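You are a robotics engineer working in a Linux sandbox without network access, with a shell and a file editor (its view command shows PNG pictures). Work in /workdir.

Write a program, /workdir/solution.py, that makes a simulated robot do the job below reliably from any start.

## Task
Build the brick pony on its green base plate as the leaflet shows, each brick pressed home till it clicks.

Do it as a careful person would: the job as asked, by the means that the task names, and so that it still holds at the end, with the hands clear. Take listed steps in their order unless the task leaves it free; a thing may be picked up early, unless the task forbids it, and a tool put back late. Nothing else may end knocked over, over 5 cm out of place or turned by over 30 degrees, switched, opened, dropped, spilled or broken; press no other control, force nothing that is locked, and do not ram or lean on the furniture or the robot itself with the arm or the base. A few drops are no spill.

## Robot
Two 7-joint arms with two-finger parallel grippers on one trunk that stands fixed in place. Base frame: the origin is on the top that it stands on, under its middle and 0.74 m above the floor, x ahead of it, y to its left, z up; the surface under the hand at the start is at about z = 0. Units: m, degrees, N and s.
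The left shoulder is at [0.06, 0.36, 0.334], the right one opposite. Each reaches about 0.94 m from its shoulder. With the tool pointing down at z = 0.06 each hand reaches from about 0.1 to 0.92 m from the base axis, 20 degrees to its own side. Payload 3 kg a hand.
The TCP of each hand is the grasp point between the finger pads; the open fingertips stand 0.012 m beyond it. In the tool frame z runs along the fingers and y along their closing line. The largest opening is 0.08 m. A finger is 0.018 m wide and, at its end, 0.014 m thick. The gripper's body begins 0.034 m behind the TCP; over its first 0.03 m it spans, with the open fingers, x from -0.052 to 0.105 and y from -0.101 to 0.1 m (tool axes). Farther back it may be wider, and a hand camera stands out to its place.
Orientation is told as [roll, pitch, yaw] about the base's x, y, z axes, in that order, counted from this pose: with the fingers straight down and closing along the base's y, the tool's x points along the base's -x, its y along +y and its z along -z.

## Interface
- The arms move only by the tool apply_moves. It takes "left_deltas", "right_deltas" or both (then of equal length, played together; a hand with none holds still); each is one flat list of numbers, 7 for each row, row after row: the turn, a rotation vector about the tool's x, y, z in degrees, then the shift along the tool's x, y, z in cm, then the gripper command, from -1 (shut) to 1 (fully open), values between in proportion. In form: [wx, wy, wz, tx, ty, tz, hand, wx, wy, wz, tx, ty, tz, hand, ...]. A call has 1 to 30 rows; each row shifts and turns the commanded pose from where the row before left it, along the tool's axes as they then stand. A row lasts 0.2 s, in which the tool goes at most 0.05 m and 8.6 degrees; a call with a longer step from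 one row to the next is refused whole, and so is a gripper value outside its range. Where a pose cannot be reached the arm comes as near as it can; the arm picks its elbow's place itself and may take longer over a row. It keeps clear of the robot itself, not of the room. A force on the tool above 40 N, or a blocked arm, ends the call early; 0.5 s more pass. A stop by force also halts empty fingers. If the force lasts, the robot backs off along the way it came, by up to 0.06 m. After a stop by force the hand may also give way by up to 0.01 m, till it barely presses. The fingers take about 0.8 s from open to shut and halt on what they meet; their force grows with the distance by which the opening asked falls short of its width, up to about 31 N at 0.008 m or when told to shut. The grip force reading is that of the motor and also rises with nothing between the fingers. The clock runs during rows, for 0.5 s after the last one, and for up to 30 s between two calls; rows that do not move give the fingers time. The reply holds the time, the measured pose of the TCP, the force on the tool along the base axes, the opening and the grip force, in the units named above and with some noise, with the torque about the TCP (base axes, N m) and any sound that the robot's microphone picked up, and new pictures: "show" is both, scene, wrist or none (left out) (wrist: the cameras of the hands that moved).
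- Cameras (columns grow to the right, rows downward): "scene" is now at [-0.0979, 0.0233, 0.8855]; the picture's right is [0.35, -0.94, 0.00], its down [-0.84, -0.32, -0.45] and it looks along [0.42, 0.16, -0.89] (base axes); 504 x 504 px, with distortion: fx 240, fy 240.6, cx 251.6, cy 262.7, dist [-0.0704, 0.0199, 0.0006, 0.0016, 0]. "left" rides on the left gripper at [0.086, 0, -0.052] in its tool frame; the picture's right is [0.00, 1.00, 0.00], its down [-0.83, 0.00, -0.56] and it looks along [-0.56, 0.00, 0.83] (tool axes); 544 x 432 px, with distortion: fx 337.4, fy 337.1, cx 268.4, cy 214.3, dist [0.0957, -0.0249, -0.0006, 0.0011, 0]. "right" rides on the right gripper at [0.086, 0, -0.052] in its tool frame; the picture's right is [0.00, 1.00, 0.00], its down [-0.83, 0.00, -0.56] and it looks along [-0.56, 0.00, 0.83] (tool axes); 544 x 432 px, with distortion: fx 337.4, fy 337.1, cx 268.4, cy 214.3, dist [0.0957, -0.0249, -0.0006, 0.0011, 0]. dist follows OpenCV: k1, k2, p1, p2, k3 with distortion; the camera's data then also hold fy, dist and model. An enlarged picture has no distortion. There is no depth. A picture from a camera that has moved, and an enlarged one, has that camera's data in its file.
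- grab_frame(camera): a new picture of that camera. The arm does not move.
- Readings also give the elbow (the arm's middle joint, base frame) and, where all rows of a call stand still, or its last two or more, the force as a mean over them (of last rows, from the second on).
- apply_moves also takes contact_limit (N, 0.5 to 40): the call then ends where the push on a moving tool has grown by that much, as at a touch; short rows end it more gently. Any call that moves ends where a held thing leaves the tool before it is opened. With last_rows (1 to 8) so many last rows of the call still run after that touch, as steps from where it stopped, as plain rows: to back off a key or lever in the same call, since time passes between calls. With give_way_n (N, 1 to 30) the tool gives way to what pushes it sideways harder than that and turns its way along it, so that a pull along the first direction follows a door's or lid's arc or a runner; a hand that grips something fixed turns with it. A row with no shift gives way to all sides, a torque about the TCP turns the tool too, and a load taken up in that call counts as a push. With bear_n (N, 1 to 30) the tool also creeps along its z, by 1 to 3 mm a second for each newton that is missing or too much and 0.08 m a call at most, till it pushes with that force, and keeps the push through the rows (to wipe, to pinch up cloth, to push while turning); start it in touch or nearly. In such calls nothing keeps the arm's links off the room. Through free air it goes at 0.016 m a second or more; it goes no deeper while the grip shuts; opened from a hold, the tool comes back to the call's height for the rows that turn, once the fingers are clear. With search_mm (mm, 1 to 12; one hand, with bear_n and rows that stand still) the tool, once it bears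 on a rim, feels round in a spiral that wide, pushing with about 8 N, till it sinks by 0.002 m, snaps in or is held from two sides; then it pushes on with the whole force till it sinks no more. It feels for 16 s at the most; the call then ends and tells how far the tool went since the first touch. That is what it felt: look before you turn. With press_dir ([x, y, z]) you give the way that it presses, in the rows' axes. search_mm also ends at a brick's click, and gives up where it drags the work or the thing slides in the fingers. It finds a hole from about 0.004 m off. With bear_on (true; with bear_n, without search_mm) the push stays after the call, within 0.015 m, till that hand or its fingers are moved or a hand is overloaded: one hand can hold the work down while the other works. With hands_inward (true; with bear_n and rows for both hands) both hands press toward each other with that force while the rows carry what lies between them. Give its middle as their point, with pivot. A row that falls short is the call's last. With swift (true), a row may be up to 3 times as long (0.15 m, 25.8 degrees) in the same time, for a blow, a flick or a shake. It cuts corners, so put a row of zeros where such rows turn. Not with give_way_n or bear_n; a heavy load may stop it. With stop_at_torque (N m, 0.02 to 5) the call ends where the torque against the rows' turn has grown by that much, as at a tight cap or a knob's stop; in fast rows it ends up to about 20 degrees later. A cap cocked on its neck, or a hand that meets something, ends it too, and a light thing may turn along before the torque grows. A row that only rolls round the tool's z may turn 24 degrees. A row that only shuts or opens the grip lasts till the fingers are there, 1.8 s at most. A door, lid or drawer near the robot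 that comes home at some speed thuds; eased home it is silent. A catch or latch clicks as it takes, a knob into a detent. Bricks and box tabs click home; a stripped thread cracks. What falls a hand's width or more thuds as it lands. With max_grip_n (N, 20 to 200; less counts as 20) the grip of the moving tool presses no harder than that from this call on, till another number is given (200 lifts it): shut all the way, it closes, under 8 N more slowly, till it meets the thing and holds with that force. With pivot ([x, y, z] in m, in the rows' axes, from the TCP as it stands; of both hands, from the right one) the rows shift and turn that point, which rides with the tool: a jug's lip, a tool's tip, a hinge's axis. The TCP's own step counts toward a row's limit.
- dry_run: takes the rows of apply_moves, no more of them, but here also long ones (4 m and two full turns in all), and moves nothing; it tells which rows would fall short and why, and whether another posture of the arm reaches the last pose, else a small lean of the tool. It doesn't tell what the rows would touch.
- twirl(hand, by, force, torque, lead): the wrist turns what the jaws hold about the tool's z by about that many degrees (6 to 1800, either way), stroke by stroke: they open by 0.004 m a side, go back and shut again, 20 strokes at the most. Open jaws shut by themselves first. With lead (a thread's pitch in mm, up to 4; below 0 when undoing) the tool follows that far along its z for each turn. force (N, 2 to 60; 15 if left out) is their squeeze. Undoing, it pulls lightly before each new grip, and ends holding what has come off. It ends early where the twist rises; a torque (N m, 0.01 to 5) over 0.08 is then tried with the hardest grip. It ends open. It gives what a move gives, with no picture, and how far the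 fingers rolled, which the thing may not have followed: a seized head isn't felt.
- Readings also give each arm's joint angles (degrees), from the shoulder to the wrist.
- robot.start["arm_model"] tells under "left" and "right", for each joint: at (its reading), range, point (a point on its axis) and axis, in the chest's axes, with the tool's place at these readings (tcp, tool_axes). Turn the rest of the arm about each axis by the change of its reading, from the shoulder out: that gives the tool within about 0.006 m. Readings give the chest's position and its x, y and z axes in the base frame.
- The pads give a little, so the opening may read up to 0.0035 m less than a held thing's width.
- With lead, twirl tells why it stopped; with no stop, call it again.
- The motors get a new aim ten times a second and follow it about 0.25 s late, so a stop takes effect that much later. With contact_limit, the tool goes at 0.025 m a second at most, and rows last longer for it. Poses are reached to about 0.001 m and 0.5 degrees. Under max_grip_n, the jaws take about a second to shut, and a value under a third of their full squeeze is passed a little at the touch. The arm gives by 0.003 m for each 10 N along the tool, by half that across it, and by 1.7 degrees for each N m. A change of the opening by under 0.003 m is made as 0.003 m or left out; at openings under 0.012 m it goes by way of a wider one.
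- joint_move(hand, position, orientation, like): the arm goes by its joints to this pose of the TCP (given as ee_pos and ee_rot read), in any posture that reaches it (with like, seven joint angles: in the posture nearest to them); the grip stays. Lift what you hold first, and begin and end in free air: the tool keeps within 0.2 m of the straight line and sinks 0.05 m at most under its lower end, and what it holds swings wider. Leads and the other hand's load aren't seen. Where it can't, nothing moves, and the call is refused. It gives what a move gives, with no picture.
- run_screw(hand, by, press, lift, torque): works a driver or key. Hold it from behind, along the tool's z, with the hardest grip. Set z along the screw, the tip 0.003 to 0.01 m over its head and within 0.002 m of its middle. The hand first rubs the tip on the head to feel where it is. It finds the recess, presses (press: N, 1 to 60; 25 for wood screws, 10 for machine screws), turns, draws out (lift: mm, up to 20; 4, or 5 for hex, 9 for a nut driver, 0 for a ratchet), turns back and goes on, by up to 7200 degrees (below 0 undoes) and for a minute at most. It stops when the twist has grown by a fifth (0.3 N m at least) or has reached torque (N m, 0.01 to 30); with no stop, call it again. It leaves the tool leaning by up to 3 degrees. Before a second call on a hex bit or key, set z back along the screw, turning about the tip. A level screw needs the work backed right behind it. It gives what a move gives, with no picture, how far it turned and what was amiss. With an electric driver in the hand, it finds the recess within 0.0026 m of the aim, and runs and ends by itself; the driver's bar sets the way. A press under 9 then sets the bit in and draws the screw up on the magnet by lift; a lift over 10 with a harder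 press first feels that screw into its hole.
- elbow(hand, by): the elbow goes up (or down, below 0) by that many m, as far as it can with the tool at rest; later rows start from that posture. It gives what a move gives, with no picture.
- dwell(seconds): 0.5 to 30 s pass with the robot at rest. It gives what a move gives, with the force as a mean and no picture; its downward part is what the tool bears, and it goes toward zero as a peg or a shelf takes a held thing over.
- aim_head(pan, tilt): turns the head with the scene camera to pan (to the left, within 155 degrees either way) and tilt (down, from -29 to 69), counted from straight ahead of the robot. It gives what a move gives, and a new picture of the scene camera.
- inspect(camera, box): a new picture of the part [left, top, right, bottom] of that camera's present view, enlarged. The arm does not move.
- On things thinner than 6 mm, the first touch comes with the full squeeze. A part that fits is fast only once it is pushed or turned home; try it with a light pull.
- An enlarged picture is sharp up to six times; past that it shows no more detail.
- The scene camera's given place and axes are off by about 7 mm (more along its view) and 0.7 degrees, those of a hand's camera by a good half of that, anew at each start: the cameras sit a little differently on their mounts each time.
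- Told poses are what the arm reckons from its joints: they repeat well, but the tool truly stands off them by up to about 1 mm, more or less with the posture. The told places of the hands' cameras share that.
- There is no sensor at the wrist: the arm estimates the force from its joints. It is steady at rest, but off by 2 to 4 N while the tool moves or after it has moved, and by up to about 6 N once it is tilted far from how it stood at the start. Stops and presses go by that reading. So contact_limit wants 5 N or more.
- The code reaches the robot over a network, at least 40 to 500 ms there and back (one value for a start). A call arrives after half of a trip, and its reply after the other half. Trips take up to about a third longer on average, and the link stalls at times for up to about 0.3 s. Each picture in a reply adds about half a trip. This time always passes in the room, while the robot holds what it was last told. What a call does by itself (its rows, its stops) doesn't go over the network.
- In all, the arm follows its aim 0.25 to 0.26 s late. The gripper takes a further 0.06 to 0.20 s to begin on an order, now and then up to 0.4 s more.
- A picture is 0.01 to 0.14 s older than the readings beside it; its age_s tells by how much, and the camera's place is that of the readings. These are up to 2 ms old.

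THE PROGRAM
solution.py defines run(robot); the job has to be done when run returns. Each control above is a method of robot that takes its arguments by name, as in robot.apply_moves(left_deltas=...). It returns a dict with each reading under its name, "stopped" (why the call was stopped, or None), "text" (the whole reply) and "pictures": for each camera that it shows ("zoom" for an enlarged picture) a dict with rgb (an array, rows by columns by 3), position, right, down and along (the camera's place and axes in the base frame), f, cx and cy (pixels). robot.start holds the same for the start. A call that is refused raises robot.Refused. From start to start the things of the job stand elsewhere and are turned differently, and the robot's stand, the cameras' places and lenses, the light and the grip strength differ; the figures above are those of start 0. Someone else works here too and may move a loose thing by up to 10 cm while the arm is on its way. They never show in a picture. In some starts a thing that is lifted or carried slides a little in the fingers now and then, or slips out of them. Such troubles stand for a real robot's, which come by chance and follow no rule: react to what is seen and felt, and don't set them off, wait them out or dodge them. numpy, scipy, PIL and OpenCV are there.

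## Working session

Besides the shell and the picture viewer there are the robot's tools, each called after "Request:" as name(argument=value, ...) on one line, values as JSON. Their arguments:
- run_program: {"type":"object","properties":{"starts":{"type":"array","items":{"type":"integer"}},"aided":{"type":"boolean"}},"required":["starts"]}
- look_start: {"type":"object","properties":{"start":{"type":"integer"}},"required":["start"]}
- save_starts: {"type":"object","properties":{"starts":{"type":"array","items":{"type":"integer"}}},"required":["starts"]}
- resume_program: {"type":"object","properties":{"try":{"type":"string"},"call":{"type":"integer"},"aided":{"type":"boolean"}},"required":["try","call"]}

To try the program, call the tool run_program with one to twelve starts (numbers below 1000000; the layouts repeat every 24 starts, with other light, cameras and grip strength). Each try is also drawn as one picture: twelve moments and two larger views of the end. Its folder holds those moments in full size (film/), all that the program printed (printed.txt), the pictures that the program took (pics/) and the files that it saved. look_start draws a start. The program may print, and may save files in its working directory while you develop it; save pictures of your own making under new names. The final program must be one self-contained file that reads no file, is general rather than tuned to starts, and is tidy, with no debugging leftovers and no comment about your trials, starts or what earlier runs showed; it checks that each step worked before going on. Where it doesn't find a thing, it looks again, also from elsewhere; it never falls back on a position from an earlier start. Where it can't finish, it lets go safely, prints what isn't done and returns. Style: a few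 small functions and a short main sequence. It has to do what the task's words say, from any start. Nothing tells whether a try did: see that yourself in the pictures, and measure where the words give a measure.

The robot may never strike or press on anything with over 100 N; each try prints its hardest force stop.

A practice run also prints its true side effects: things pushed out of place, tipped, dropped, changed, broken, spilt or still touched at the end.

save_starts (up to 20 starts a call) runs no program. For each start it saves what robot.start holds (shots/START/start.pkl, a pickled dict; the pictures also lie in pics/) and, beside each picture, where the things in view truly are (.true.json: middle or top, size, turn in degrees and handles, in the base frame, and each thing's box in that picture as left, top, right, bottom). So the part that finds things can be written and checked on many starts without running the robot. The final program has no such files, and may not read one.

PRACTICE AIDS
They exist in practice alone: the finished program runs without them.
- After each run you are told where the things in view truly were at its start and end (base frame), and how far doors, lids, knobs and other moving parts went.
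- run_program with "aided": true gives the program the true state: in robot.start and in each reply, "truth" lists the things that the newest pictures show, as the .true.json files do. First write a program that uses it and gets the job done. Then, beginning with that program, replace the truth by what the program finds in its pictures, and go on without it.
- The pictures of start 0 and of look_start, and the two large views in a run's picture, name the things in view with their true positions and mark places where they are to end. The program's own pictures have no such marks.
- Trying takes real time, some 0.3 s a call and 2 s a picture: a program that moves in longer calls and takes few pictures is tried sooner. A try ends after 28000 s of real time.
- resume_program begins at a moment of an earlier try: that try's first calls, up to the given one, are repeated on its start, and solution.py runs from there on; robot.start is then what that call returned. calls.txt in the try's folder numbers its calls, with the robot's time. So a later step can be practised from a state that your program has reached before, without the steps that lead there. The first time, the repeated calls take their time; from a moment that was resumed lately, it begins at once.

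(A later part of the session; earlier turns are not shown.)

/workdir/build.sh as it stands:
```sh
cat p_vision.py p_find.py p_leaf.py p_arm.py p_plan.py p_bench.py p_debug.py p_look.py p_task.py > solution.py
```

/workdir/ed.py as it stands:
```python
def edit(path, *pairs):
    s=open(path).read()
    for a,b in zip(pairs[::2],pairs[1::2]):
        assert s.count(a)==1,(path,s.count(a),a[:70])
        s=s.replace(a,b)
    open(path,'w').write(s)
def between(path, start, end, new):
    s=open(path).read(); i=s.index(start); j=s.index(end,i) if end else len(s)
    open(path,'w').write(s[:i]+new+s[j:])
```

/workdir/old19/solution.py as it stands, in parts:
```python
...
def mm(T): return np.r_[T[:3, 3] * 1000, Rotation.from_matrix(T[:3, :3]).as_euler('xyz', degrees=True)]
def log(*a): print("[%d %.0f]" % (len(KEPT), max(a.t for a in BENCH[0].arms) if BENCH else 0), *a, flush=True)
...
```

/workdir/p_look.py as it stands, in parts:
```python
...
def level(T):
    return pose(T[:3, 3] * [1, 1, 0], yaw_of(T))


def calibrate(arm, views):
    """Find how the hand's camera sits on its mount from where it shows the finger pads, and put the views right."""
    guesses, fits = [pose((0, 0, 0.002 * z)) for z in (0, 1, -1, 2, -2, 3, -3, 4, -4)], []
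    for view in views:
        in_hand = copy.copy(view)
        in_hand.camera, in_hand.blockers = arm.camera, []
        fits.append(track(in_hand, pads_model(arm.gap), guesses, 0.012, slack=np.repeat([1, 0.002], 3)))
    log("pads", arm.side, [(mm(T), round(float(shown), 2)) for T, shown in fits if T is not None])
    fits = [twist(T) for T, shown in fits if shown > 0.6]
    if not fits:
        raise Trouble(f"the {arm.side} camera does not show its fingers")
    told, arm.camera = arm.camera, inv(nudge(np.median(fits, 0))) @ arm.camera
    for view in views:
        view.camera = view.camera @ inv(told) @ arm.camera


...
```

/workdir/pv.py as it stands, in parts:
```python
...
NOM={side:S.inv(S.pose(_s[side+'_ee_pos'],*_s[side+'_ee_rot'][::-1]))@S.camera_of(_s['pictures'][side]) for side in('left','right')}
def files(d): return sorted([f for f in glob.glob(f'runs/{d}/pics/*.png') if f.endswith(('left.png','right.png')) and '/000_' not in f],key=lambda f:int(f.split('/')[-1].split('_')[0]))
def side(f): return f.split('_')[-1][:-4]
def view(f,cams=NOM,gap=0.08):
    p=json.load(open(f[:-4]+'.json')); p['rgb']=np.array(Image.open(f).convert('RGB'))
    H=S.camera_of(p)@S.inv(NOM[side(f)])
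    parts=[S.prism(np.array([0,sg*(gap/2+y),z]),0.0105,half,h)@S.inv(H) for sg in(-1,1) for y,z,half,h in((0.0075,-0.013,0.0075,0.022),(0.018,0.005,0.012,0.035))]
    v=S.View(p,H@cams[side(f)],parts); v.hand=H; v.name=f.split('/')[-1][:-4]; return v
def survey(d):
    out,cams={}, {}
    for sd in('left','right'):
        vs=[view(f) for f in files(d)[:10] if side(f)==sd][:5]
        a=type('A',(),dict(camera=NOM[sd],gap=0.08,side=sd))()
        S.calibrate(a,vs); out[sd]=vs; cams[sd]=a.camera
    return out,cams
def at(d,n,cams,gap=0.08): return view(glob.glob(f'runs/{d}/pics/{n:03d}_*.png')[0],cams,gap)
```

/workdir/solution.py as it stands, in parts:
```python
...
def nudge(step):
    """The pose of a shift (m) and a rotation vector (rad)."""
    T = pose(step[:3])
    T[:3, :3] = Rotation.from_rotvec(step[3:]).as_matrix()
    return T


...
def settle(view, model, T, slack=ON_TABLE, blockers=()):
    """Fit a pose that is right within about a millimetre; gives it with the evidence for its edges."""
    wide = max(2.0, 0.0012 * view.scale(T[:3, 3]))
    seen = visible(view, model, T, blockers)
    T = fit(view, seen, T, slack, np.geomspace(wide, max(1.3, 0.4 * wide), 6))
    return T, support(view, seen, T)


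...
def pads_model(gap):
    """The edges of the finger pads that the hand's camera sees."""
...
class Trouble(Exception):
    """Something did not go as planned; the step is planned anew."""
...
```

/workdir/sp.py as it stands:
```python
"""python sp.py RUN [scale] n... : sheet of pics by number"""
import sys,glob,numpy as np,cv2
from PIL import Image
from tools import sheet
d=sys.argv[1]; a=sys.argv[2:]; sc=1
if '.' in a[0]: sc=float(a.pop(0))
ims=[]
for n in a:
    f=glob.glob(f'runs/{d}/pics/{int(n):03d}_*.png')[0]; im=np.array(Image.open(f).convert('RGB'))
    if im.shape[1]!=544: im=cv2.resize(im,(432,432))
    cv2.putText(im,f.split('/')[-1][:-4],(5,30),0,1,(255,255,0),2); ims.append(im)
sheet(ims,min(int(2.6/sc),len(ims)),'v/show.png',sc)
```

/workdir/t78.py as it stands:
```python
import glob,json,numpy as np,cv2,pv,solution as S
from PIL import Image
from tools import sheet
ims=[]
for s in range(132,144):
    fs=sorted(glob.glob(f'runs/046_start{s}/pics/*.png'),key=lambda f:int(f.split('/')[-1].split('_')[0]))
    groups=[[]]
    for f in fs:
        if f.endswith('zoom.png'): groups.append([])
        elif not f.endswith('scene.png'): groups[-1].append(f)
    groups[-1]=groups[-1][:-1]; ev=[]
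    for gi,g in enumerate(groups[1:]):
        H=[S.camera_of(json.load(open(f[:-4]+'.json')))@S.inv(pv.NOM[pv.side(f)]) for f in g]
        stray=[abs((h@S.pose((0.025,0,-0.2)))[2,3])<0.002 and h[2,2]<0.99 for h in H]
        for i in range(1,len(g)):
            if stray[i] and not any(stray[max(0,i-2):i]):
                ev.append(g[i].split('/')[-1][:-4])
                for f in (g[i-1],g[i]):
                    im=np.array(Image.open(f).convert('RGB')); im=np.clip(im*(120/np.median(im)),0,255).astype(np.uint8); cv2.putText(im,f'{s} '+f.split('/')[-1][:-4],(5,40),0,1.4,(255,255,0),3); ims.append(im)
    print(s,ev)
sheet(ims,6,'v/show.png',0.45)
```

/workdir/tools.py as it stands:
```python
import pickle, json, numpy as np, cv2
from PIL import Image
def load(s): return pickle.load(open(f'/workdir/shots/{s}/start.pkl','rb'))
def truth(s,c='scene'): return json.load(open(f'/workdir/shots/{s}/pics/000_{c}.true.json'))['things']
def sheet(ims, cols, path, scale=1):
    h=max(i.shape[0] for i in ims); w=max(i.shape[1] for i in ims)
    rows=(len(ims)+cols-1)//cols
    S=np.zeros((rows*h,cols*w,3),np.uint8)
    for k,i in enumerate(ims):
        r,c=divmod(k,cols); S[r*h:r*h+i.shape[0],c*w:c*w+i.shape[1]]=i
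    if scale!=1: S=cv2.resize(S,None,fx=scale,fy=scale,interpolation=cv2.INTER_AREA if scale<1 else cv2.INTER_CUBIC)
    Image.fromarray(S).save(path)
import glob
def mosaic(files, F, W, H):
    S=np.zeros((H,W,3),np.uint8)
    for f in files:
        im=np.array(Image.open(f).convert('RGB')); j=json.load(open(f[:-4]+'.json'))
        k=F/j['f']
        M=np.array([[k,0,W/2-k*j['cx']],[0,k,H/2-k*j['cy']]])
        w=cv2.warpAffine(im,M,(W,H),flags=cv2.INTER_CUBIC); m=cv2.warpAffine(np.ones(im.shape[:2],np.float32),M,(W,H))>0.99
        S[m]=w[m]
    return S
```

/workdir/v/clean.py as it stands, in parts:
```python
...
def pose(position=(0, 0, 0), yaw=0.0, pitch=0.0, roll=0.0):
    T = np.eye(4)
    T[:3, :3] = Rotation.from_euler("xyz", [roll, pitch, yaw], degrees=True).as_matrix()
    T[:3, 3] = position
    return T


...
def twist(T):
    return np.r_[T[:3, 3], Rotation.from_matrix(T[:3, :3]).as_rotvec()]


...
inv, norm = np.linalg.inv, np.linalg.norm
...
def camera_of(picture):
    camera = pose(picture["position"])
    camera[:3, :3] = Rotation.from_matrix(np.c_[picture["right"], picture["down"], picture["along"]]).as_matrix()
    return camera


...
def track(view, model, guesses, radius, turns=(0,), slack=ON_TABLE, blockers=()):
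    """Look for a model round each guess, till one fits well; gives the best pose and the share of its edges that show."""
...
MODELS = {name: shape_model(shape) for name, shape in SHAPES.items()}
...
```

```bash
cd /workdir && export OMP_NUM_THREADS=1; cat > t79.py <<'EOF'
import pv,solution as S,numpy as np
run='046_start139'; vs,cams=pv.survey(run)
print({k:np.round(S.twist(S.inv(pv.NOM[k])@c)*[1e3,1e3,1e3,57,57,57],2) for k,c in cams.items()})
for n,sh in ((343,'2x2'),(380,'2x2'),(456,'2x2'),(506,'2x2'),(523,'2x2'),(703,'2x3'),(742,'2x3'),(816,'2x3'),(923,'slope')):
    v=pv.at(run,n,cams,0.044); out=[]
    for yaw in (0,180):
        T0=S.level(v.hand)@S.pose(yaw=yaw); T,s=S.track(v,S.MODELS[sh],[T0],0.012,range(-9,10,3))
        out.append((np.round(S.twist(S.inv(T0)@T)[[0,1,5]]*[1e3,1e3,57],1).tolist(),round(float(s),2)))
    print(n,sh,out,'grain %.4f'%v.grain,'median',np.median(v.rgb))
EOF
python t79.py; python sp.py 046_start139 1.0 343 506 816 923
echo; cat runs/0{33,34,39,42}_start*/printed.txt | grep -E "^\[[0-9]+ [0-9]+\] piece " | awk '{printf "%.2f\n", int($NF*20)/20}' | sort -n | uniq -c | tr '\n' ';'
```

```text
{'left': array([-1.69, -1.43,  7.02,  0.01, -0.  ,  0.01]), 'right': array([ 8.600e-01, -1.460e+00,  1.063e+01,  1.000e-02,  1.000e-02,
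       -1.000e-02])}
343 2x2 [([0.5, 2.6, -0.1], 0.81), ([-0.5, -2.6, -0.1], 0.81)] grain 0.0201 median 134.0
380 2x2 [([4.4, 4.1, -3.6], 0.85), ([-4.4, -4.1, -3.6], 0.85)] grain 0.0203 median 128.0
456 2x2 [([-4.4, 1.2, -1.0], 0.9), ([4.4, -1.2, -1.0], 0.9)] grain 0.0178 median 149.0
506 2x2 [([-5.0, -0.1, 0.5], 0.87), ([5.0, 0.1, 0.5], 0.87)] grain 0.0216 median 123.0
523 2x2 [([-4.6, 1.5, 4.4], 0.88), ([4.7, -1.5, 4.3], 0.88)] grain 0.0211 median 129.0
703 2x3 [([4.3, -0.9, -0.9], 0.91), ([-4.3, 0.9, -0.9], 0.91)] grain 0.0199 median 132.0
742 2x3 [([-2.0, 4.1, -2.7], 0.54), ([2.0, -4.1, -2.7], 0.54)] grain 0.0197 median 131.0
816 2x3 [([3.1, 1.4, 0.2], 0.91), ([-3.1, -1.4, 0.2], 0.91)] grain 0.0185 median 142.0
923 slope [([4.9, 0.3, -0.7], 0.63), ([11.0, -0.5, -0.8], 0.91)] grain 0.0180 median 154.0

      4 0.00;      7 0.05;      3 0.10;      4 0.15;      1 0.20;      3 0.25;      1 0.30;      1 0.45;      2 0.50;      7 0.55;     11 0.60;     22 0.65;     54 0.70;    111 0.75;    268 0.80;    422 0.85;    224 0.90;     27 0.95;
```

View /workdir/v/show.png

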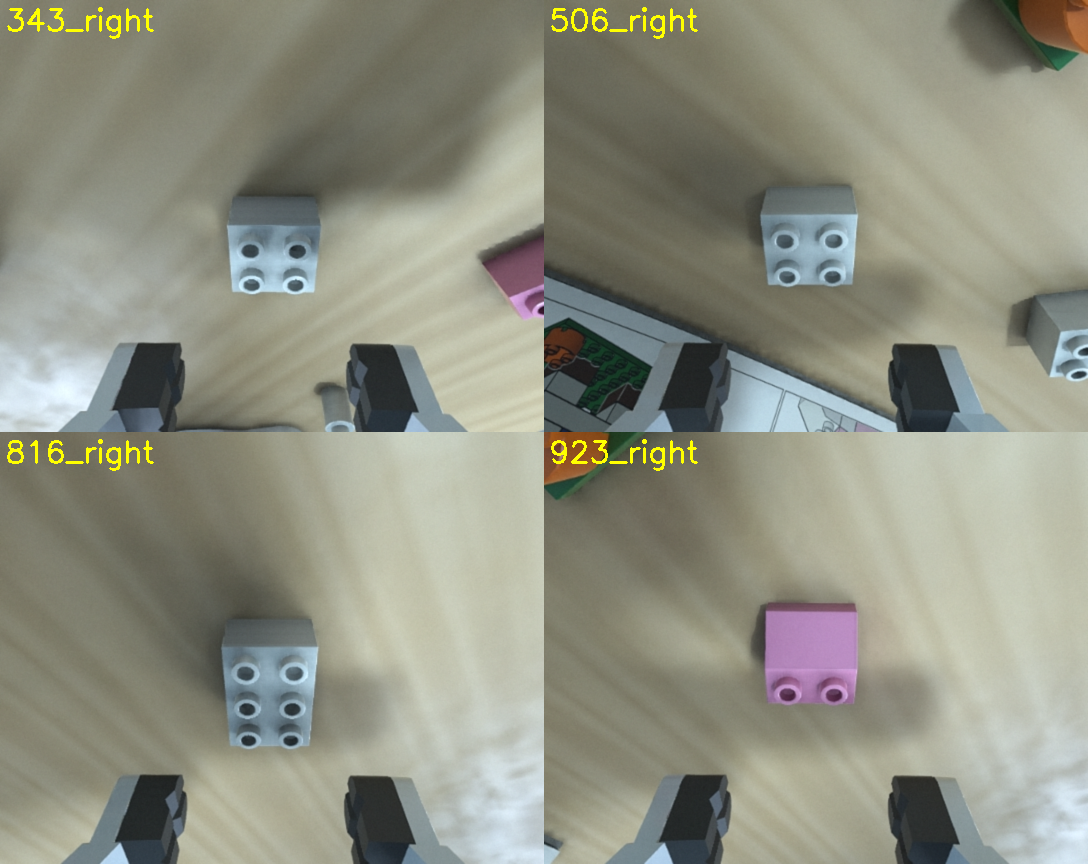

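```bash
cd /workdir && export OMP_NUM_THREADS=1; cat > t80.py <<'EOF'
import pv,solution as S,numpy as np,glob,json
run='046_start139'
fs=pv.files(run); calls=[l.split() for l in open(f'runs/{run}/calls.txt')]; gi=[i for i,c in enumerate(calls) if c[3]=='grab_frame']
print(len(fs),len(gi))
for n in (343,380,456,506,523,703,816,923):
    k=[int(f.split('/')[-1].split('_')[0]) for f in fs].index(n); i=gi[k]
    print(n,calls[i][0],[(c[3][:5],round(float(c[1])-float(p[1]),1)) for p,c in zip(calls[i:gi[k+1]],calls[i+1:gi[k+1]+1])])
S.log=print
import copy
for sd in('left','right'):
    for v in [pv.view(f) for f in fs[:10] if pv.side(f)==sd][:5]:
        w=copy.copy(v); w.camera,w.blockers=pv.NOM[sd],[]
        T,s=S.track(w,S.pads_model(0.08),[S.pose((0,0,0.002*z)) for z in (0,1,-1,2,-2,3,-3,4,-4)],0.012,slack=np.repeat([1,0.002],3))
        print(sd,v.name,np.round(S.twist(T)*[1e3,1e3,1e3,57,57,57],2),round(float(s),2))
EOF
python t80.py; sed -n '/^class Arm/,/^# ----/p' solution.py
```

```text
177 177
343 305 [('apply', 1.4), ('apply', 1.0), ('apply', 1.2), ('dry_r', 0.2), ('apply', 6.4), ('grab_', 0.1)]
380 340 [('apply', 1.4), ('apply', 1.0), ('apply', 1.4), ('dry_r', 0.2), ('apply', 6.6), ('apply', 0.8), ('grab_', 0.1)]
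456 411 [('apply', 1.4), ('apply', 1.0), ('apply', 1.3), ('dry_r', 0.2), ('apply', 3.2), ('grab_', 0.1)]
506 459 [('apply', 1.4), ('apply', 1.0), ('apply', 1.4), ('dry_r', 0.2), ('apply', 3.3), ('grab_', 0.1)]
523 475 [('apply', 1.4), ('apply', 1.0), ('apply', 1.2), ('dry_r', 0.2), ('apply', 3.2), ('grab_', 0.1)]
703 649 [('apply', 1.4), ('apply', 1.0), ('apply', 1.3), ('dry_r', 0.5), ('apply', 6.6), ('apply', 2.4), ('grab_', 0.2)]
816 759 [('apply', 1.5), ('apply', 1.0), ('apply', 1.4), ('dry_r', 0.2), ('apply', 3.2), ('grab_', 0.1)]
923 863 [('apply', 1.4), ('apply', 1.0), ('apply', 1.4), ('dry_r', 0.2), ('apply', 3.4), ('grab_', 0.1)]
left 015_left [-2.77  1.68  6.63  0.01 -0.01  0.01] 0.88
left 018_left [-2.72  1.66  6.59 -0.   -0.01  0.01] 0.92
left 022_left [-2.86  1.76  6.68 -0.   -0.01  0.01] 0.98
left 026_left [-2.75  1.66  6.61 -0.01 -0.    0.02] 0.99
left 029_left [-2.77  1.69  6.62 -0.   -0.01  0.01] 0.98
right 038_right [-1.16  1.53  7.01  0.01 -0.01  0.  ] 0.58
right 041_right [-2.36 -0.39 -7.65  0.16 -0.   -0.11] 0.6
right 045_right [-4.71 -0.86  9.62 -0.01 -0.01 -0.01] 0.91
right 049_right [-4.76 -0.89  9.6   0.01 -0.01 -0.01] 0.87
right 052_right [-4.78 -0.89  9.75 -0.   -0.   -0.01] 0.76
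class Arm:
    def __init__(self, robot, side, sounds):
        self.robot, self.side, self.sounds, self.chain = robot, side, sounds, Chain(robot.start, side)
        self.sign = 1 if side == "left" else -1
        self.read(robot.start)
        self.opening, self.load, self.parked, self.way_back = self.gap, None, False, []
        self.camera = inv(self.pose) @ camera_of(robot.start["pictures"][side])

    def read(self, reply):
        told = {key[len(self.side) + 1:]: value for key, value in reply.items() if key.startswith(self.side)}
        self.pose, self.joints = pose(told["ee_pos"], *told["ee_rot"][::-1]), np.radians(told["joint angles"])
        self.gap, self.force = told["finger_gap"], np.array(told.get("mean force", told["force"]))
        return self.listen(reply)

    def listen(self, reply):
        self.sounds.update(re.findall("click|pop", "".join(re.findall("heard:.*", reply["text"]))))
        return reply

    def bearing(self, points):
        """The direction from the shoulder, in degrees."""
        x, y, _ = (points - self.chain.points[0]).T
        return np.degrees(np.arctan2(y, x))

    def natural(self, hands, swing=0):
        """Rough postures for these poses of the hand, with the elbow up or swung to a side."""
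        bearing = self.bearing(hands[:, :3, 3] + 0.2 * hands[:, :3, 2])
        yaw = np.degrees(np.arctan2(-hands[:, 0, 1], hands[:, 1, 1]))
        joints = np.tile([swing, 25.0, -swing, 130, 0, 30, 0], (len(hands), 1))
        joints[:, 0] -= self.sign * bearing
        joints[:, 6] = (self.sign * (yaw - bearing) + 225) % 360 - 225
        return np.radians(joints)

    def rows(self, way, stride=0.04):
        """The rows that lead from the present pose through these poses. Near the table the hand sinks slowly."""
        rows = []
        for start, goal in zip([self.pose] + list(way), way):
            change = twist(inv(start) @ goal)
            sink = (start[2, 3] - goal[2, 3]) * (goal[2, 3] < 0.24)
            count = int(np.ceil(max(1, norm(change[:3]) / stride, np.degrees(norm(change[3:])) / 8, sink / 0.009)))
            rows += [row(twist(inv(nudge(change * i / count)) @ nudge(change * (i + 1) / count))) for i in range(count)]
        return rows

    def deltas(self, rows):
        return {self.side + "_deltas": [float(value) for each in rows for value in [*each, min(self.opening / 0.04 - 1, 1)]]}

    def send(self, rows, **options):
        for first in range(0, len(rows), 30):
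            reply = self.read(self.robot.apply_moves(**self.deltas(rows[first:first + 30]), **options))
            if self.load and (self.gap < 0.003 or "left the tool" in str(reply["stopped"])):
                self.load = None
                raise Trouble("the piece has slipped out of the fingers")
            if reply["stopped"]:
                break
        return reply

    def can_follow(self, way):
        rows = [row(twist(inv(a) @ b)) for a, b in zip([self.pose] + list(way), way)]
        text = self.listen(self.robot.dry_run(**self.deltas(rows)))["text"]
        return "fall short" not in text

    def move(self, *way, stride=0.04, **options):
        """Go through these poses and come to rest at the last."""
        for poses in (way, way[-1:], way[-1:]):
            stopped = self.send(self.rows(poses, stride) + [STILL], **options)["stopped"]
            miss = twist(inv(self.pose) @ way[-1])
            if norm(miss[:3]) < 0.003 and norm(miss[3:]) < 0.02:
                return
            if stopped:
                break
        raise Trouble(f"the {self.side} hand did not get to its place: {stopped}")

    def shift(self, offset, turn=0.0):
        """Shift the hand's aim along the base axes, sinking a millimetre a row, and turn it about the upright."""
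        change, count = np.r_[offset @ self.pose[:3, :3], np.radians(turn) * self.pose[2, :3]], max(1, round(-1000 * offset[2]))
        return self.send([row(change / count)] * count + [STILL])

    def raise_elbow(self, joints):
        """Bring an elbow that has drifted to a side back up to where that posture has it."""
        wanted, actual = self.chain.forward(np.array([joints, self.joints]))[1][:, 3, 2]
        if wanted - actual > 0.008:
            self.read(self.robot.elbow(hand=self.side, by=wanted - actual))

    def grip(self, opening):
        self.opening = opening
        if self.send([STILL])["stopped"]:
            self.send([STILL])

    def look(self):
        picture, = self.listen(self.robot.grab_frame(camera=self.side))["pictures"].values()
        parts = [prism(np.array([0, sign * (self.gap / 2 + y), z]), 0.0105, half, height) @ inv(self.pose)
                 for sign in (-1, 1) for y, z, half, height in ((0.0075, -0.013, 0.0075, 0.022), (0.018, 0.005, 0.012, 0.035))]
        return View(picture, self.pose @ self.camera, parts)


# ---------------------------------------------------------------- the leaflet's steps
```

Request:
save_starts(starts=[139])

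```text
shots/139: start.pkl, pics/000_scene.true.json, pics/000_right.true.json, pics/000_left.true.json
```

```bash
cd /workdir && export OMP_NUM_THREADS=1; cat > t81.py <<'EOF'
import pv,solution as S,numpy as np,copy
from tools import load
s=load(139); run='046_start139'; fs=pv.files(run)
for sd in('left','right'):
    N=S.inv(S.pose(s[sd+'_ee_pos'],*s[sd+'_ee_rot'][::-1]))@S.camera_of(s['pictures'][sd]); print(sd,'told vs start 0',S.twist(S.inv(pv.NOM[sd])@N)*[1e3,1e3,1e3,57,57,57]); pv.NOM[sd]=N
for v in [pv.view(f) for f in fs[:10] if pv.side(f)=='right'][:5]:
    w=copy.copy(v); w.camera,w.blockers=pv.NOM['right'],[]; out=[]
    for z in (0,1,-1,2,-2,3,-3,4,-4,5,6):
        T,sc=S.track(w,S.pads_model(0.08),[S.pose((0,0,0.002*z))],0.012,slack=np.repeat([1,0.002],3)); out.append('%.1f,%.1f,%.1f:%.2f'%(*T[:3,3]*1e3,sc))
    print(v.name,*out)
vs,cams=pv.survey(run)
for name,cc in(('cal',cams),('told',pv.NOM)):
  out=[]
  for n,sh in ((343,'2x2'),(380,'2x2'),(456,'2x2'),(506,'2x2'),(523,'2x2'),(703,'2x3'),(742,'2x3'),(816,'2x3')):
    v=pv.at(run,n,cc,0.044); T0=S.level(v.hand); T,sc=S.track(v,S.MODELS[sh],[T0],0.012,range(-9,10,3)); out.append('%.1f,%.1f:%.2f'%(*(S.inv(T0)@T)[:2,3]*1e3,sc))
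  print(name,*out)
EOF
python t81.py; python sp.py 046_start139 0.8 38 41 45 49 52 29
```

```text
left told vs start 0 [-0.15995985 -0.05315711 -0.27818922 -0.0078713  -0.14436569 -0.02094335]
right told vs start 0 [ 0.00039946  0.11241697 -0.16541543 -0.06958192 -0.10691405 -0.0386622 ]
038_right -4.6,-1.0,0.1:0.24 7.2,6.8,1.5:0.26 -14.7,8.0,1.3:0.23 7.2,6.8,4.4:0.27 -5.4,0.7,-5.4:0.41 3.1,4.2,5.9:0.32 -13.3,5.8,0.3:0.47 -1.1,1.4,7.4:0.59 42.1,-32.0,-37.4:0.06 -4.7,-1.0,9.8:0.90 -8.2,1.3,10.9:0.69
041_right -4.6,-1.0,0.2:0.29 -4.6,-1.0,2.4:0.32 -9.2,5.0,-2.6:0.45 6.2,6.2,4.5:0.25 -12.0,4.0,-0.7:0.49 -4.7,-1.0,6.8:0.58 0.9,-22.9,-9.0:0.09 -1.1,1.4,8.0:0.53 -3.3,0.1,-6.6:0.59 -4.7,-1.0,9.8:0.90 -8.1,1.3,10.9:0.72Traceback (most recent call last):
  File "/workdir/t81.py", line 9, in <module>
    T,sc=S.track(w,S.pads_model(0.08),[S.pose((0,0,0.002*z))],0.012,slack=np.repeat([1,0.002],3)); out.append('%.1f,%.1f,%.1f:%.2f'%(*T[:3,3]*1e3,sc))
                                                                                                                                      ~^^^^^^
TypeError: 'NoneType' object is not subscriptable
```

View /workdir/v/show.png

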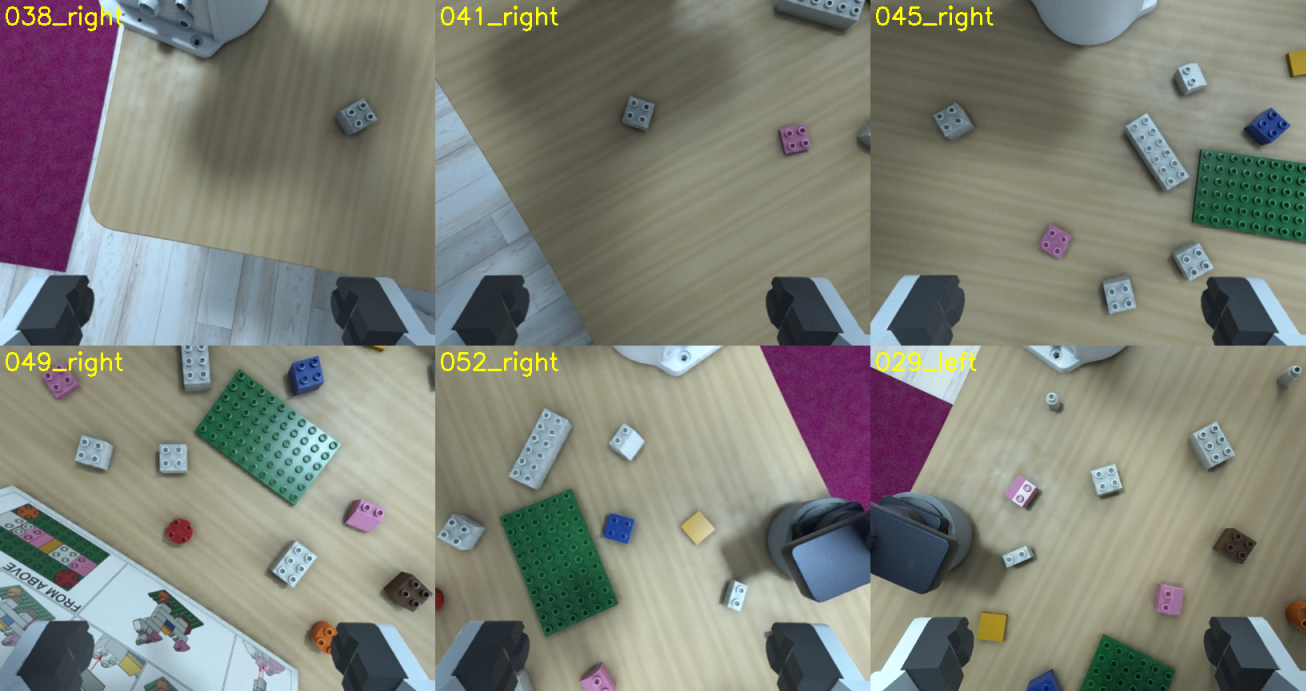

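```bash
cd /workdir && export OMP_NUM_THREADS=1; cat > t81.py <<'EOF'
import pv,solution as S,numpy as np,copy,time
from tools import load
s=load(139); run='046_start139'; fs=pv.files(run)
for sd in('left','right'): pv.NOM[sd]=S.inv(S.pose(s[sd+'_ee_pos'],*s[sd+'_ee_rot'][::-1]))@S.camera_of(s['pictures'][sd])
t=time.time(); vs,cams=pv.survey(run); print('right pads',np.round((pv.NOM['right']@S.inv(cams['right']))[:3,3]*1e3,1),'%.0fs'%(time.time()-t))
out=[]
for n,sh in ((343,'2x2'),(380,'2x2'),(456,'2x2'),(506,'2x2'),(523,'2x2'),(703,'2x3'),(742,'2x3'),(816,'2x3')):
    v=pv.at(run,n,cams,0.044); T0=S.level(v.hand); T,sc=S.track(v,S.MODELS[sh],[T0],0.012,range(-9,10,3)); out.append('%.1f,%.1f:%.2f'%(*(S.inv(T0)@T)[:2,3]*1e3,sc))
print(*out)
EOF
echo before; python t81.py
PYTHONPATH=. python - <<'EOF'
from ed import *
edit('p_look.py','guesses, fits = [pose((0, 0, 0.002 * z)) for z in (0, 1, -1, 2, -2, 3, -3, 4, -4)], []','guesses, fits = [pose((0, 0, 0.0015 * z)) for z in sorted(range(-12, 13), key=abs)], []',
'guesses, 0.012, slack=np.repeat([1, 0.002], 3)','guesses, 0.015, slack=np.repeat([1, 0.002], 3)',
'''    fits = [twist(T) for T, shown in fits if shown > 0.6]
''','''    least = max(0.6, max([shown for _, shown in fits], default=0) - 0.12)
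    fits = [twist(T) for T, shown in fits if shown > least]
''')
EOF
sh build.sh; echo after; python t81.py
cat > t82.py <<'EOF'
import pv,solution as S,numpy as np,sys,glob,importlib.util,time
sp=importlib.util.spec_from_file_location('O','old46/solution.py'); O=importlib.util.module_from_spec(sp); sys.modules['O']=O; sp.loader.exec_module(O)
for d in sorted(glob.glob('runs/0[34][94026]_start*'))[int(sys.argv[1])::2]:
    d=d[5:]; fs=pv.files(d)
    if len(fs)<60: continue
    for sd in('left','right'):
        res=[]; got=[]
        S.log=lambda *a:got.append(a[2])
        for M in (O,S):
            a=type('A',(),dict(camera=pv.NOM[sd],gap=0.08,side=sd))(); t=time.time()
            M.calibrate(a,[pv.view(f) for f in fs[:10] if pv.side(f)==sd][:5]); res.append((pv.NOM[sd]@S.inv(a.camera))[:3,3]*1e3)
        false=[s for T,s in got[0] if np.abs(T[:3]-res[1]).max()>0.8]
        print(d,sd,*res[1].round(1),'diff %.2f'%np.abs(res[0]-res[1]).max(),'best',max(s for _,s in got[0]),'false',false,'%.0fs'%(time.time()-t),flush=True)
EOF
(timeout 500 python t82.py 0 > a.txt 2>&1 & timeout 500 python t82.py 1 > b.txt 2>&1; wait); cat a.txt b.txt | wc -l; cat a.txt b.txt | awk '$7>0.15 || $11!="[]" || $9<0.85'; cat a.txt b.txt | awk '{for(i=3;i<=5;i++){s[i]+=$i*$i; if($i*$i>m[i])m[i]=$i*$i}} END{for(i=3;i<=5;i++)print sqrt(s[i]/NR),sqrt(m[i])}'
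```

```text
before
right pads [-4.3 -0.   1.9] 2s
6.5,3.0:0.38 11.6,4.6:0.44 3.1,-1.2:0.44 2.5,0.1:0.46 2.8,2.0:0.43 10.7,-1.4:0.39 5.9,2.0:0.37 10.2,-0.7:0.41
after
right pads [-4.7 -1.   9.8] 2s
0.3,2.6:0.82 4.2,4.1:0.85 -4.6,1.2:0.90 -5.2,-0.1:0.87 -4.8,1.5:0.87 4.1,-0.9:0.91 -2.3,4.1:0.54 2.9,1.3:0.91
136
034_start47 left -1.8 -0.6 2.5 diff 0.02 best 0.82 false [0.66] 1s
034_start47 right -3.8 1.0 -4.0 diff 1.03 best 0.94 false [0.8, 0.52, 0.75] 1s
034_start50 right 3.1 0.1 -9.6 diff 0.04 best 0.92 false [0.61] 2s
034_start52 right 0.4 2.4 1.9 diff 0.01 best 0.95 false [0.76] 1s
034_start54 left 0.4 -0.1 1.1 diff 2.21 best 0.92 false [0.62, 0.75] 3s
039_start58 right 0.2 3.9 -5.4 diff 0.74 best 0.88 false [0.61] 2s
039_start63 left -2.0 2.4 -3.5 diff 0.03 best 0.97 false [0.84] 1s
039_start63 right -5.8 2.5 -1.4 diff 0.01 best 0.79 false [0.64] 2s
039_start84 left -2.4 1.1 -2.1 diff 0.12 best 0.92 false [0.61] 2s
040_start101 right -1.7 3.4 0.6 diff 0.08 best 0.83 false [0.67] 2s
040_start105 right -1.3 -0.3 -2.0 diff 3.65 best 0.96 false [0.75, 0.77, 0.67] 1s
040_start107 left -1.9 -2.4 -0.5 diff 0.02 best 0.84 false [] 1s
040_start107 right -0.1 1.2 -2.6 diff 0.01 best 0.96 false [0.72] 1s
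040_start97 left 4.2 0.2 -3.6 diff 0.03 best 0.95 false [0.63] 2s
040_start99 right 0.7 0.0 -5.0 diff 0.04 best 0.96 false [0.66] 2s
042_start109 left 0.8 1.0 0.3 diff 0.03 best 0.7 false [] 4s
042_start113 left -1.3 4.6 9.8 diff 3.76 best 0.97 false [] 2s
042_start115 left 0.3 1.7 -2.1 diff 0.32 best 0.94 false [] 1s
044_start121 left 0.6 2.0 2.4 diff 0.03 best 0.86 false [0.65] 3s
044_start129 right -1.2 -1.2 1.7 diff 0.04 best 0.95 false [0.74] 2s
044_start131 left -3.0 -0.7 -1.0 diff 0.36 best 0.77 false [] 2s
046_start133 left -6.6 1.7 3.8 diff 0.02 best 0.78 false [0.62] 2s
046_start137 left -3.4 4.1 -2.5 diff 0.01 best 0.96 false [0.72] 1s
046_start141 left 0.2 -0.1 -1.6 diff 0.06 best 0.96 false [0.77] 0s
046_start141 right 5.5 3.2 -4.7 diff 0.02 best 0.93 false [0.77] 1s
046_start143 right -2.4 -0.4 -2.4 diff 0.74 best 0.79 false [] 1s
034_start49 left -8.2 0.6 11.1 diff 7.80 best 0.95 false [0.76] 2s
034_start51 right 2.8 2.6 -9.9 diff 0.33 best 0.87 false [0.87] 2s
039_start56 left 0.4 -4.6 -2.2 diff 0.01 best 0.82 false [] 1s
039_start56 right -0.8 5.4 -3.0 diff 0.02 best 0.82 false [] 2s
040_start102 right -0.8 2.1 -2.7 diff 0.32 best 0.76 false [0.75] 2s
040_start104 left 1.4 -0.6 -0.1 diff 0.01 best 0.92 false [0.64] 1s
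040_start104 right -3.3 1.0 -4.1 diff 0.10 best 0.95 false [0.67] 2s
042_start108 right -5.3 1.9 2.7 diff 0.02 best 0.91 false [0.8] 2s
042_start110 left -2.6 6.8 9.6 diff 3.63 best 0.96 false [] 2s
042_start112 right -5.5 3.1 2.2 diff 0.03 best 0.94 false [0.66, 0.68] 2s
044_start120 right 1.2 -3.9 -6.2 diff 0.03 best 0.92 false [0.77] 1s
044_start126 right 0.4 -0.3 2.4 diff 0.01 best 0.81 false [] 2s
044_start130 right -2.1 1.0 -3.7 diff 0.04 best 0.96 false [0.67] 2s
046_start132 left 0.7 2.2 -5.6 diff 0.20 best 0.91 false [] 1s
046_start134 right 1.0 4.0 -2.7 diff 0.02 best 0.78 false [0.55, 0.67] 2s
046_start136 left -1.1 -1.9 -5.3 diff 0.03 best 0.89 false [0.6] 2s
046_start138 right 5.0 0.8 -3.8 diff 0.02 best 0.97 false [0.7] 1s
046_start140 left -3.0 -0.8 5.2 diff 0.00 best 0.87 false [0.72] 2s
046_start142 right -1.1 2.2 -1.4 diff 0.06 best 0.95 false [0.76, 0.65] 1s
3.31354 8.3
2.55147 6.8
4.27124 11.1
```

```bash
cd /workdir && export OMP_NUM_THREADS=1; PYTHONPATH=. python - <<'EOF'
from ed import *
between('p_look.py','def calibrate(arm, views):','    for view in views:\n        view.camera = view.camera @ inv(told)','''def find_pads(views, pads):
    """The pose of the finger pads that suits all these views best, or None. One view alone can mislead."""
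    slack, guesses = np.repeat([1, 0.002], 3), [pose((0, 0, z)) for z in np.linspace(-0.018, 0.018, 25)]
    found = sorted((track(view, pads, [T], 0.015, slack=slack) for view in views for T in guesses), key=lambda each: -each[1])
    rivals = [[settle(view, pads, T, slack) for view in views] for T, shown in found[:15] if shown > 0.6]
    if rivals:
        fits = max(rivals, key=lambda fits: sum((votes - 0.4).sum() for _, votes in fits))
        log("pads", 0, [(mm(T), round(float(votes.mean()), 2)) for T, votes in fits])
        return nudge(np.median([twist(T) for T, _ in fits], 0))


def calibrate(arm, views):
    """Find how the hand's camera sits on its mount from where it shows the finger pads, and put the views right."""
    in_hand = [copy.copy(view) for view in views]
    for view in in_hand:
        view.camera, view.blockers = arm.camera, []
    pads = find_pads(in_hand, pads_model(arm.gap))
    if pads is None:
        raise Trouble(f"the {arm.side} camera does not show its fingers")
    told, arm.camera = arm.camera, inv(pads) @ arm.camera
''')
EOF
sh build.sh; python t81.py
cat > t82.py <<'EOF'
import pv,solution as S,numpy as np,sys,glob,importlib.util,time,json
sp=importlib.util.spec_from_file_location('O','old46/solution.py'); O=importlib.util.module_from_spec(sp); sys.modules['O']=O; sp.loader.exec_module(O)
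def hover(fs,sd,cam):
    """mean fit of bricks under an upright hovering hand"""
    out=[]
    for f in fs[11:]:
        if pv.side(f)!=sd: continue
        H=S.camera_of(json.load(open(f[:-4]+'.json')))@S.inv(pv.NOM[sd])
        if abs(H[2,3]-0.068)<0.0015 and H[2,2]>0.999:
            v=pv.view(f,{sd:cam},0.044); out.append(max(S.track(v,S.MODELS[sh],[S.level(H)],0.012,range(-6,7,3))[1] for sh in('2x2','2x3')))
        if len(out)>7: break
    return np.mean(sorted(out)[-3:]) if out else 0
for d in sorted(glob.glob('runs/0[34][94026]_start*'))[int(sys.argv[1])::2]:
    d=d[5:]; fs=pv.files(d)
    if len(fs)<60: continue
    for sd in('left','right'):
        res=[]; got=[]; cams=[]
        S.log=lambda *a:got.append(a[2])
        for M in (O,S):
            a=type('A',(),dict(camera=pv.NOM[sd],gap=0.08,side=sd))(); t=time.time()
            M.calibrate(a,[pv.view(f) for f in fs[:10] if pv.side(f)==sd][:5]); res.append((pv.NOM[sd]@S.inv(a.camera))[:3,3]*1e3); cams.append(a.camera)
        diff=np.abs(res[0]-res[1]).max(); t=time.time()-t
        print(d,sd,*res[1].round(1),'diff %.2f'%diff,'mean %.2f'%np.mean([s for _,s in got[0]]),'spread %.2f'%np.abs(np.array([T[:3] for T,_ in got[0]])-res[1]).max(),'%.0fs'%t,*(['hover old/new']+['%.2f'%hover(fs,sd,c) for c in cams] if diff>0.25 else []),flush=True)
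EOF
(python t82.py 0 > a.txt 2>&1 & python t82.py 1 > b.txt 2>&1; wait); cat a.txt b.txt | wc -l; cat a.txt b.txt | awk '$7>0.25 || $9<0.72 || $11>1'
```

```text
right pads [-4.7 -1.   9.8] 5s
0.3,2.5:0.82 4.2,4.1:0.86 -4.6,1.2:0.90 -5.1,-0.2:0.87 -4.8,1.4:0.87 4.1,-1.0:0.91 -2.2,4.1:0.54 2.9,1.3:0.91
136
034_start47 right -3.8 1.0 -4.0 diff 1.01 mean 0.74 spread 0.17 3s hover old/new 0.84 0.86
034_start54 left -0.0 -0.2 2.1 diff 1.78 mean 0.66 spread 0.14 5s hover old/new 0.86 0.87
039_start63 right -5.8 2.5 -1.4 diff 0.02 mean 0.68 spread 0.27 4s
040_start105 right -1.3 -0.3 -2.0 diff 3.63 mean 0.89 spread 0.04 2s hover old/new 0.88 0.88
042_start109 left 0.8 1.0 0.4 diff 0.02 mean 0.65 spread 0.10 4s
042_start113 left -1.3 4.6 9.8 diff 3.75 mean 0.92 spread 0.14 4s hover old/new 0.69 0.78
042_start115 left 0.3 1.7 -2.0 diff 0.40 mean 0.90 spread 0.20 5s hover old/new 0.90 0.90
034_start49 left -8.2 0.6 11.1 diff 7.80 mean 0.93 spread 0.23 3s hover old/new 0.42 0.83
034_start51 right 3.0 2.1 -10.0 diff 0.48 mean 0.76 spread 0.66 4s hover old/new 0.82 0.82
042_start110 left -2.6 6.7 9.6 diff 3.62 mean 0.89 spread 0.08 3s hover old/new 0.76 0.85
046_start134 right 1.0 4.0 -2.6 diff 0.02 mean 0.69 spread 0.10 5s
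046_start136 left -1.2 -1.9 -5.3 diff 0.04 mean 0.64 spread 0.13 5s
046_start136 right -2.6 3.7 0.5 diff 0.29 mean 0.82 spread 0.08 5s hover old/new 0.88 0.88
```

```bash
cd /workdir && export OMP_NUM_THREADS=1; sh build.sh; python clean.py; grep -c -e DBG -e "log(\"" -e experiment solution.py
```

```text
undefined []
unused []
unused attrs set()
1773 lines; longest 132 ; over 140: 0
0
```

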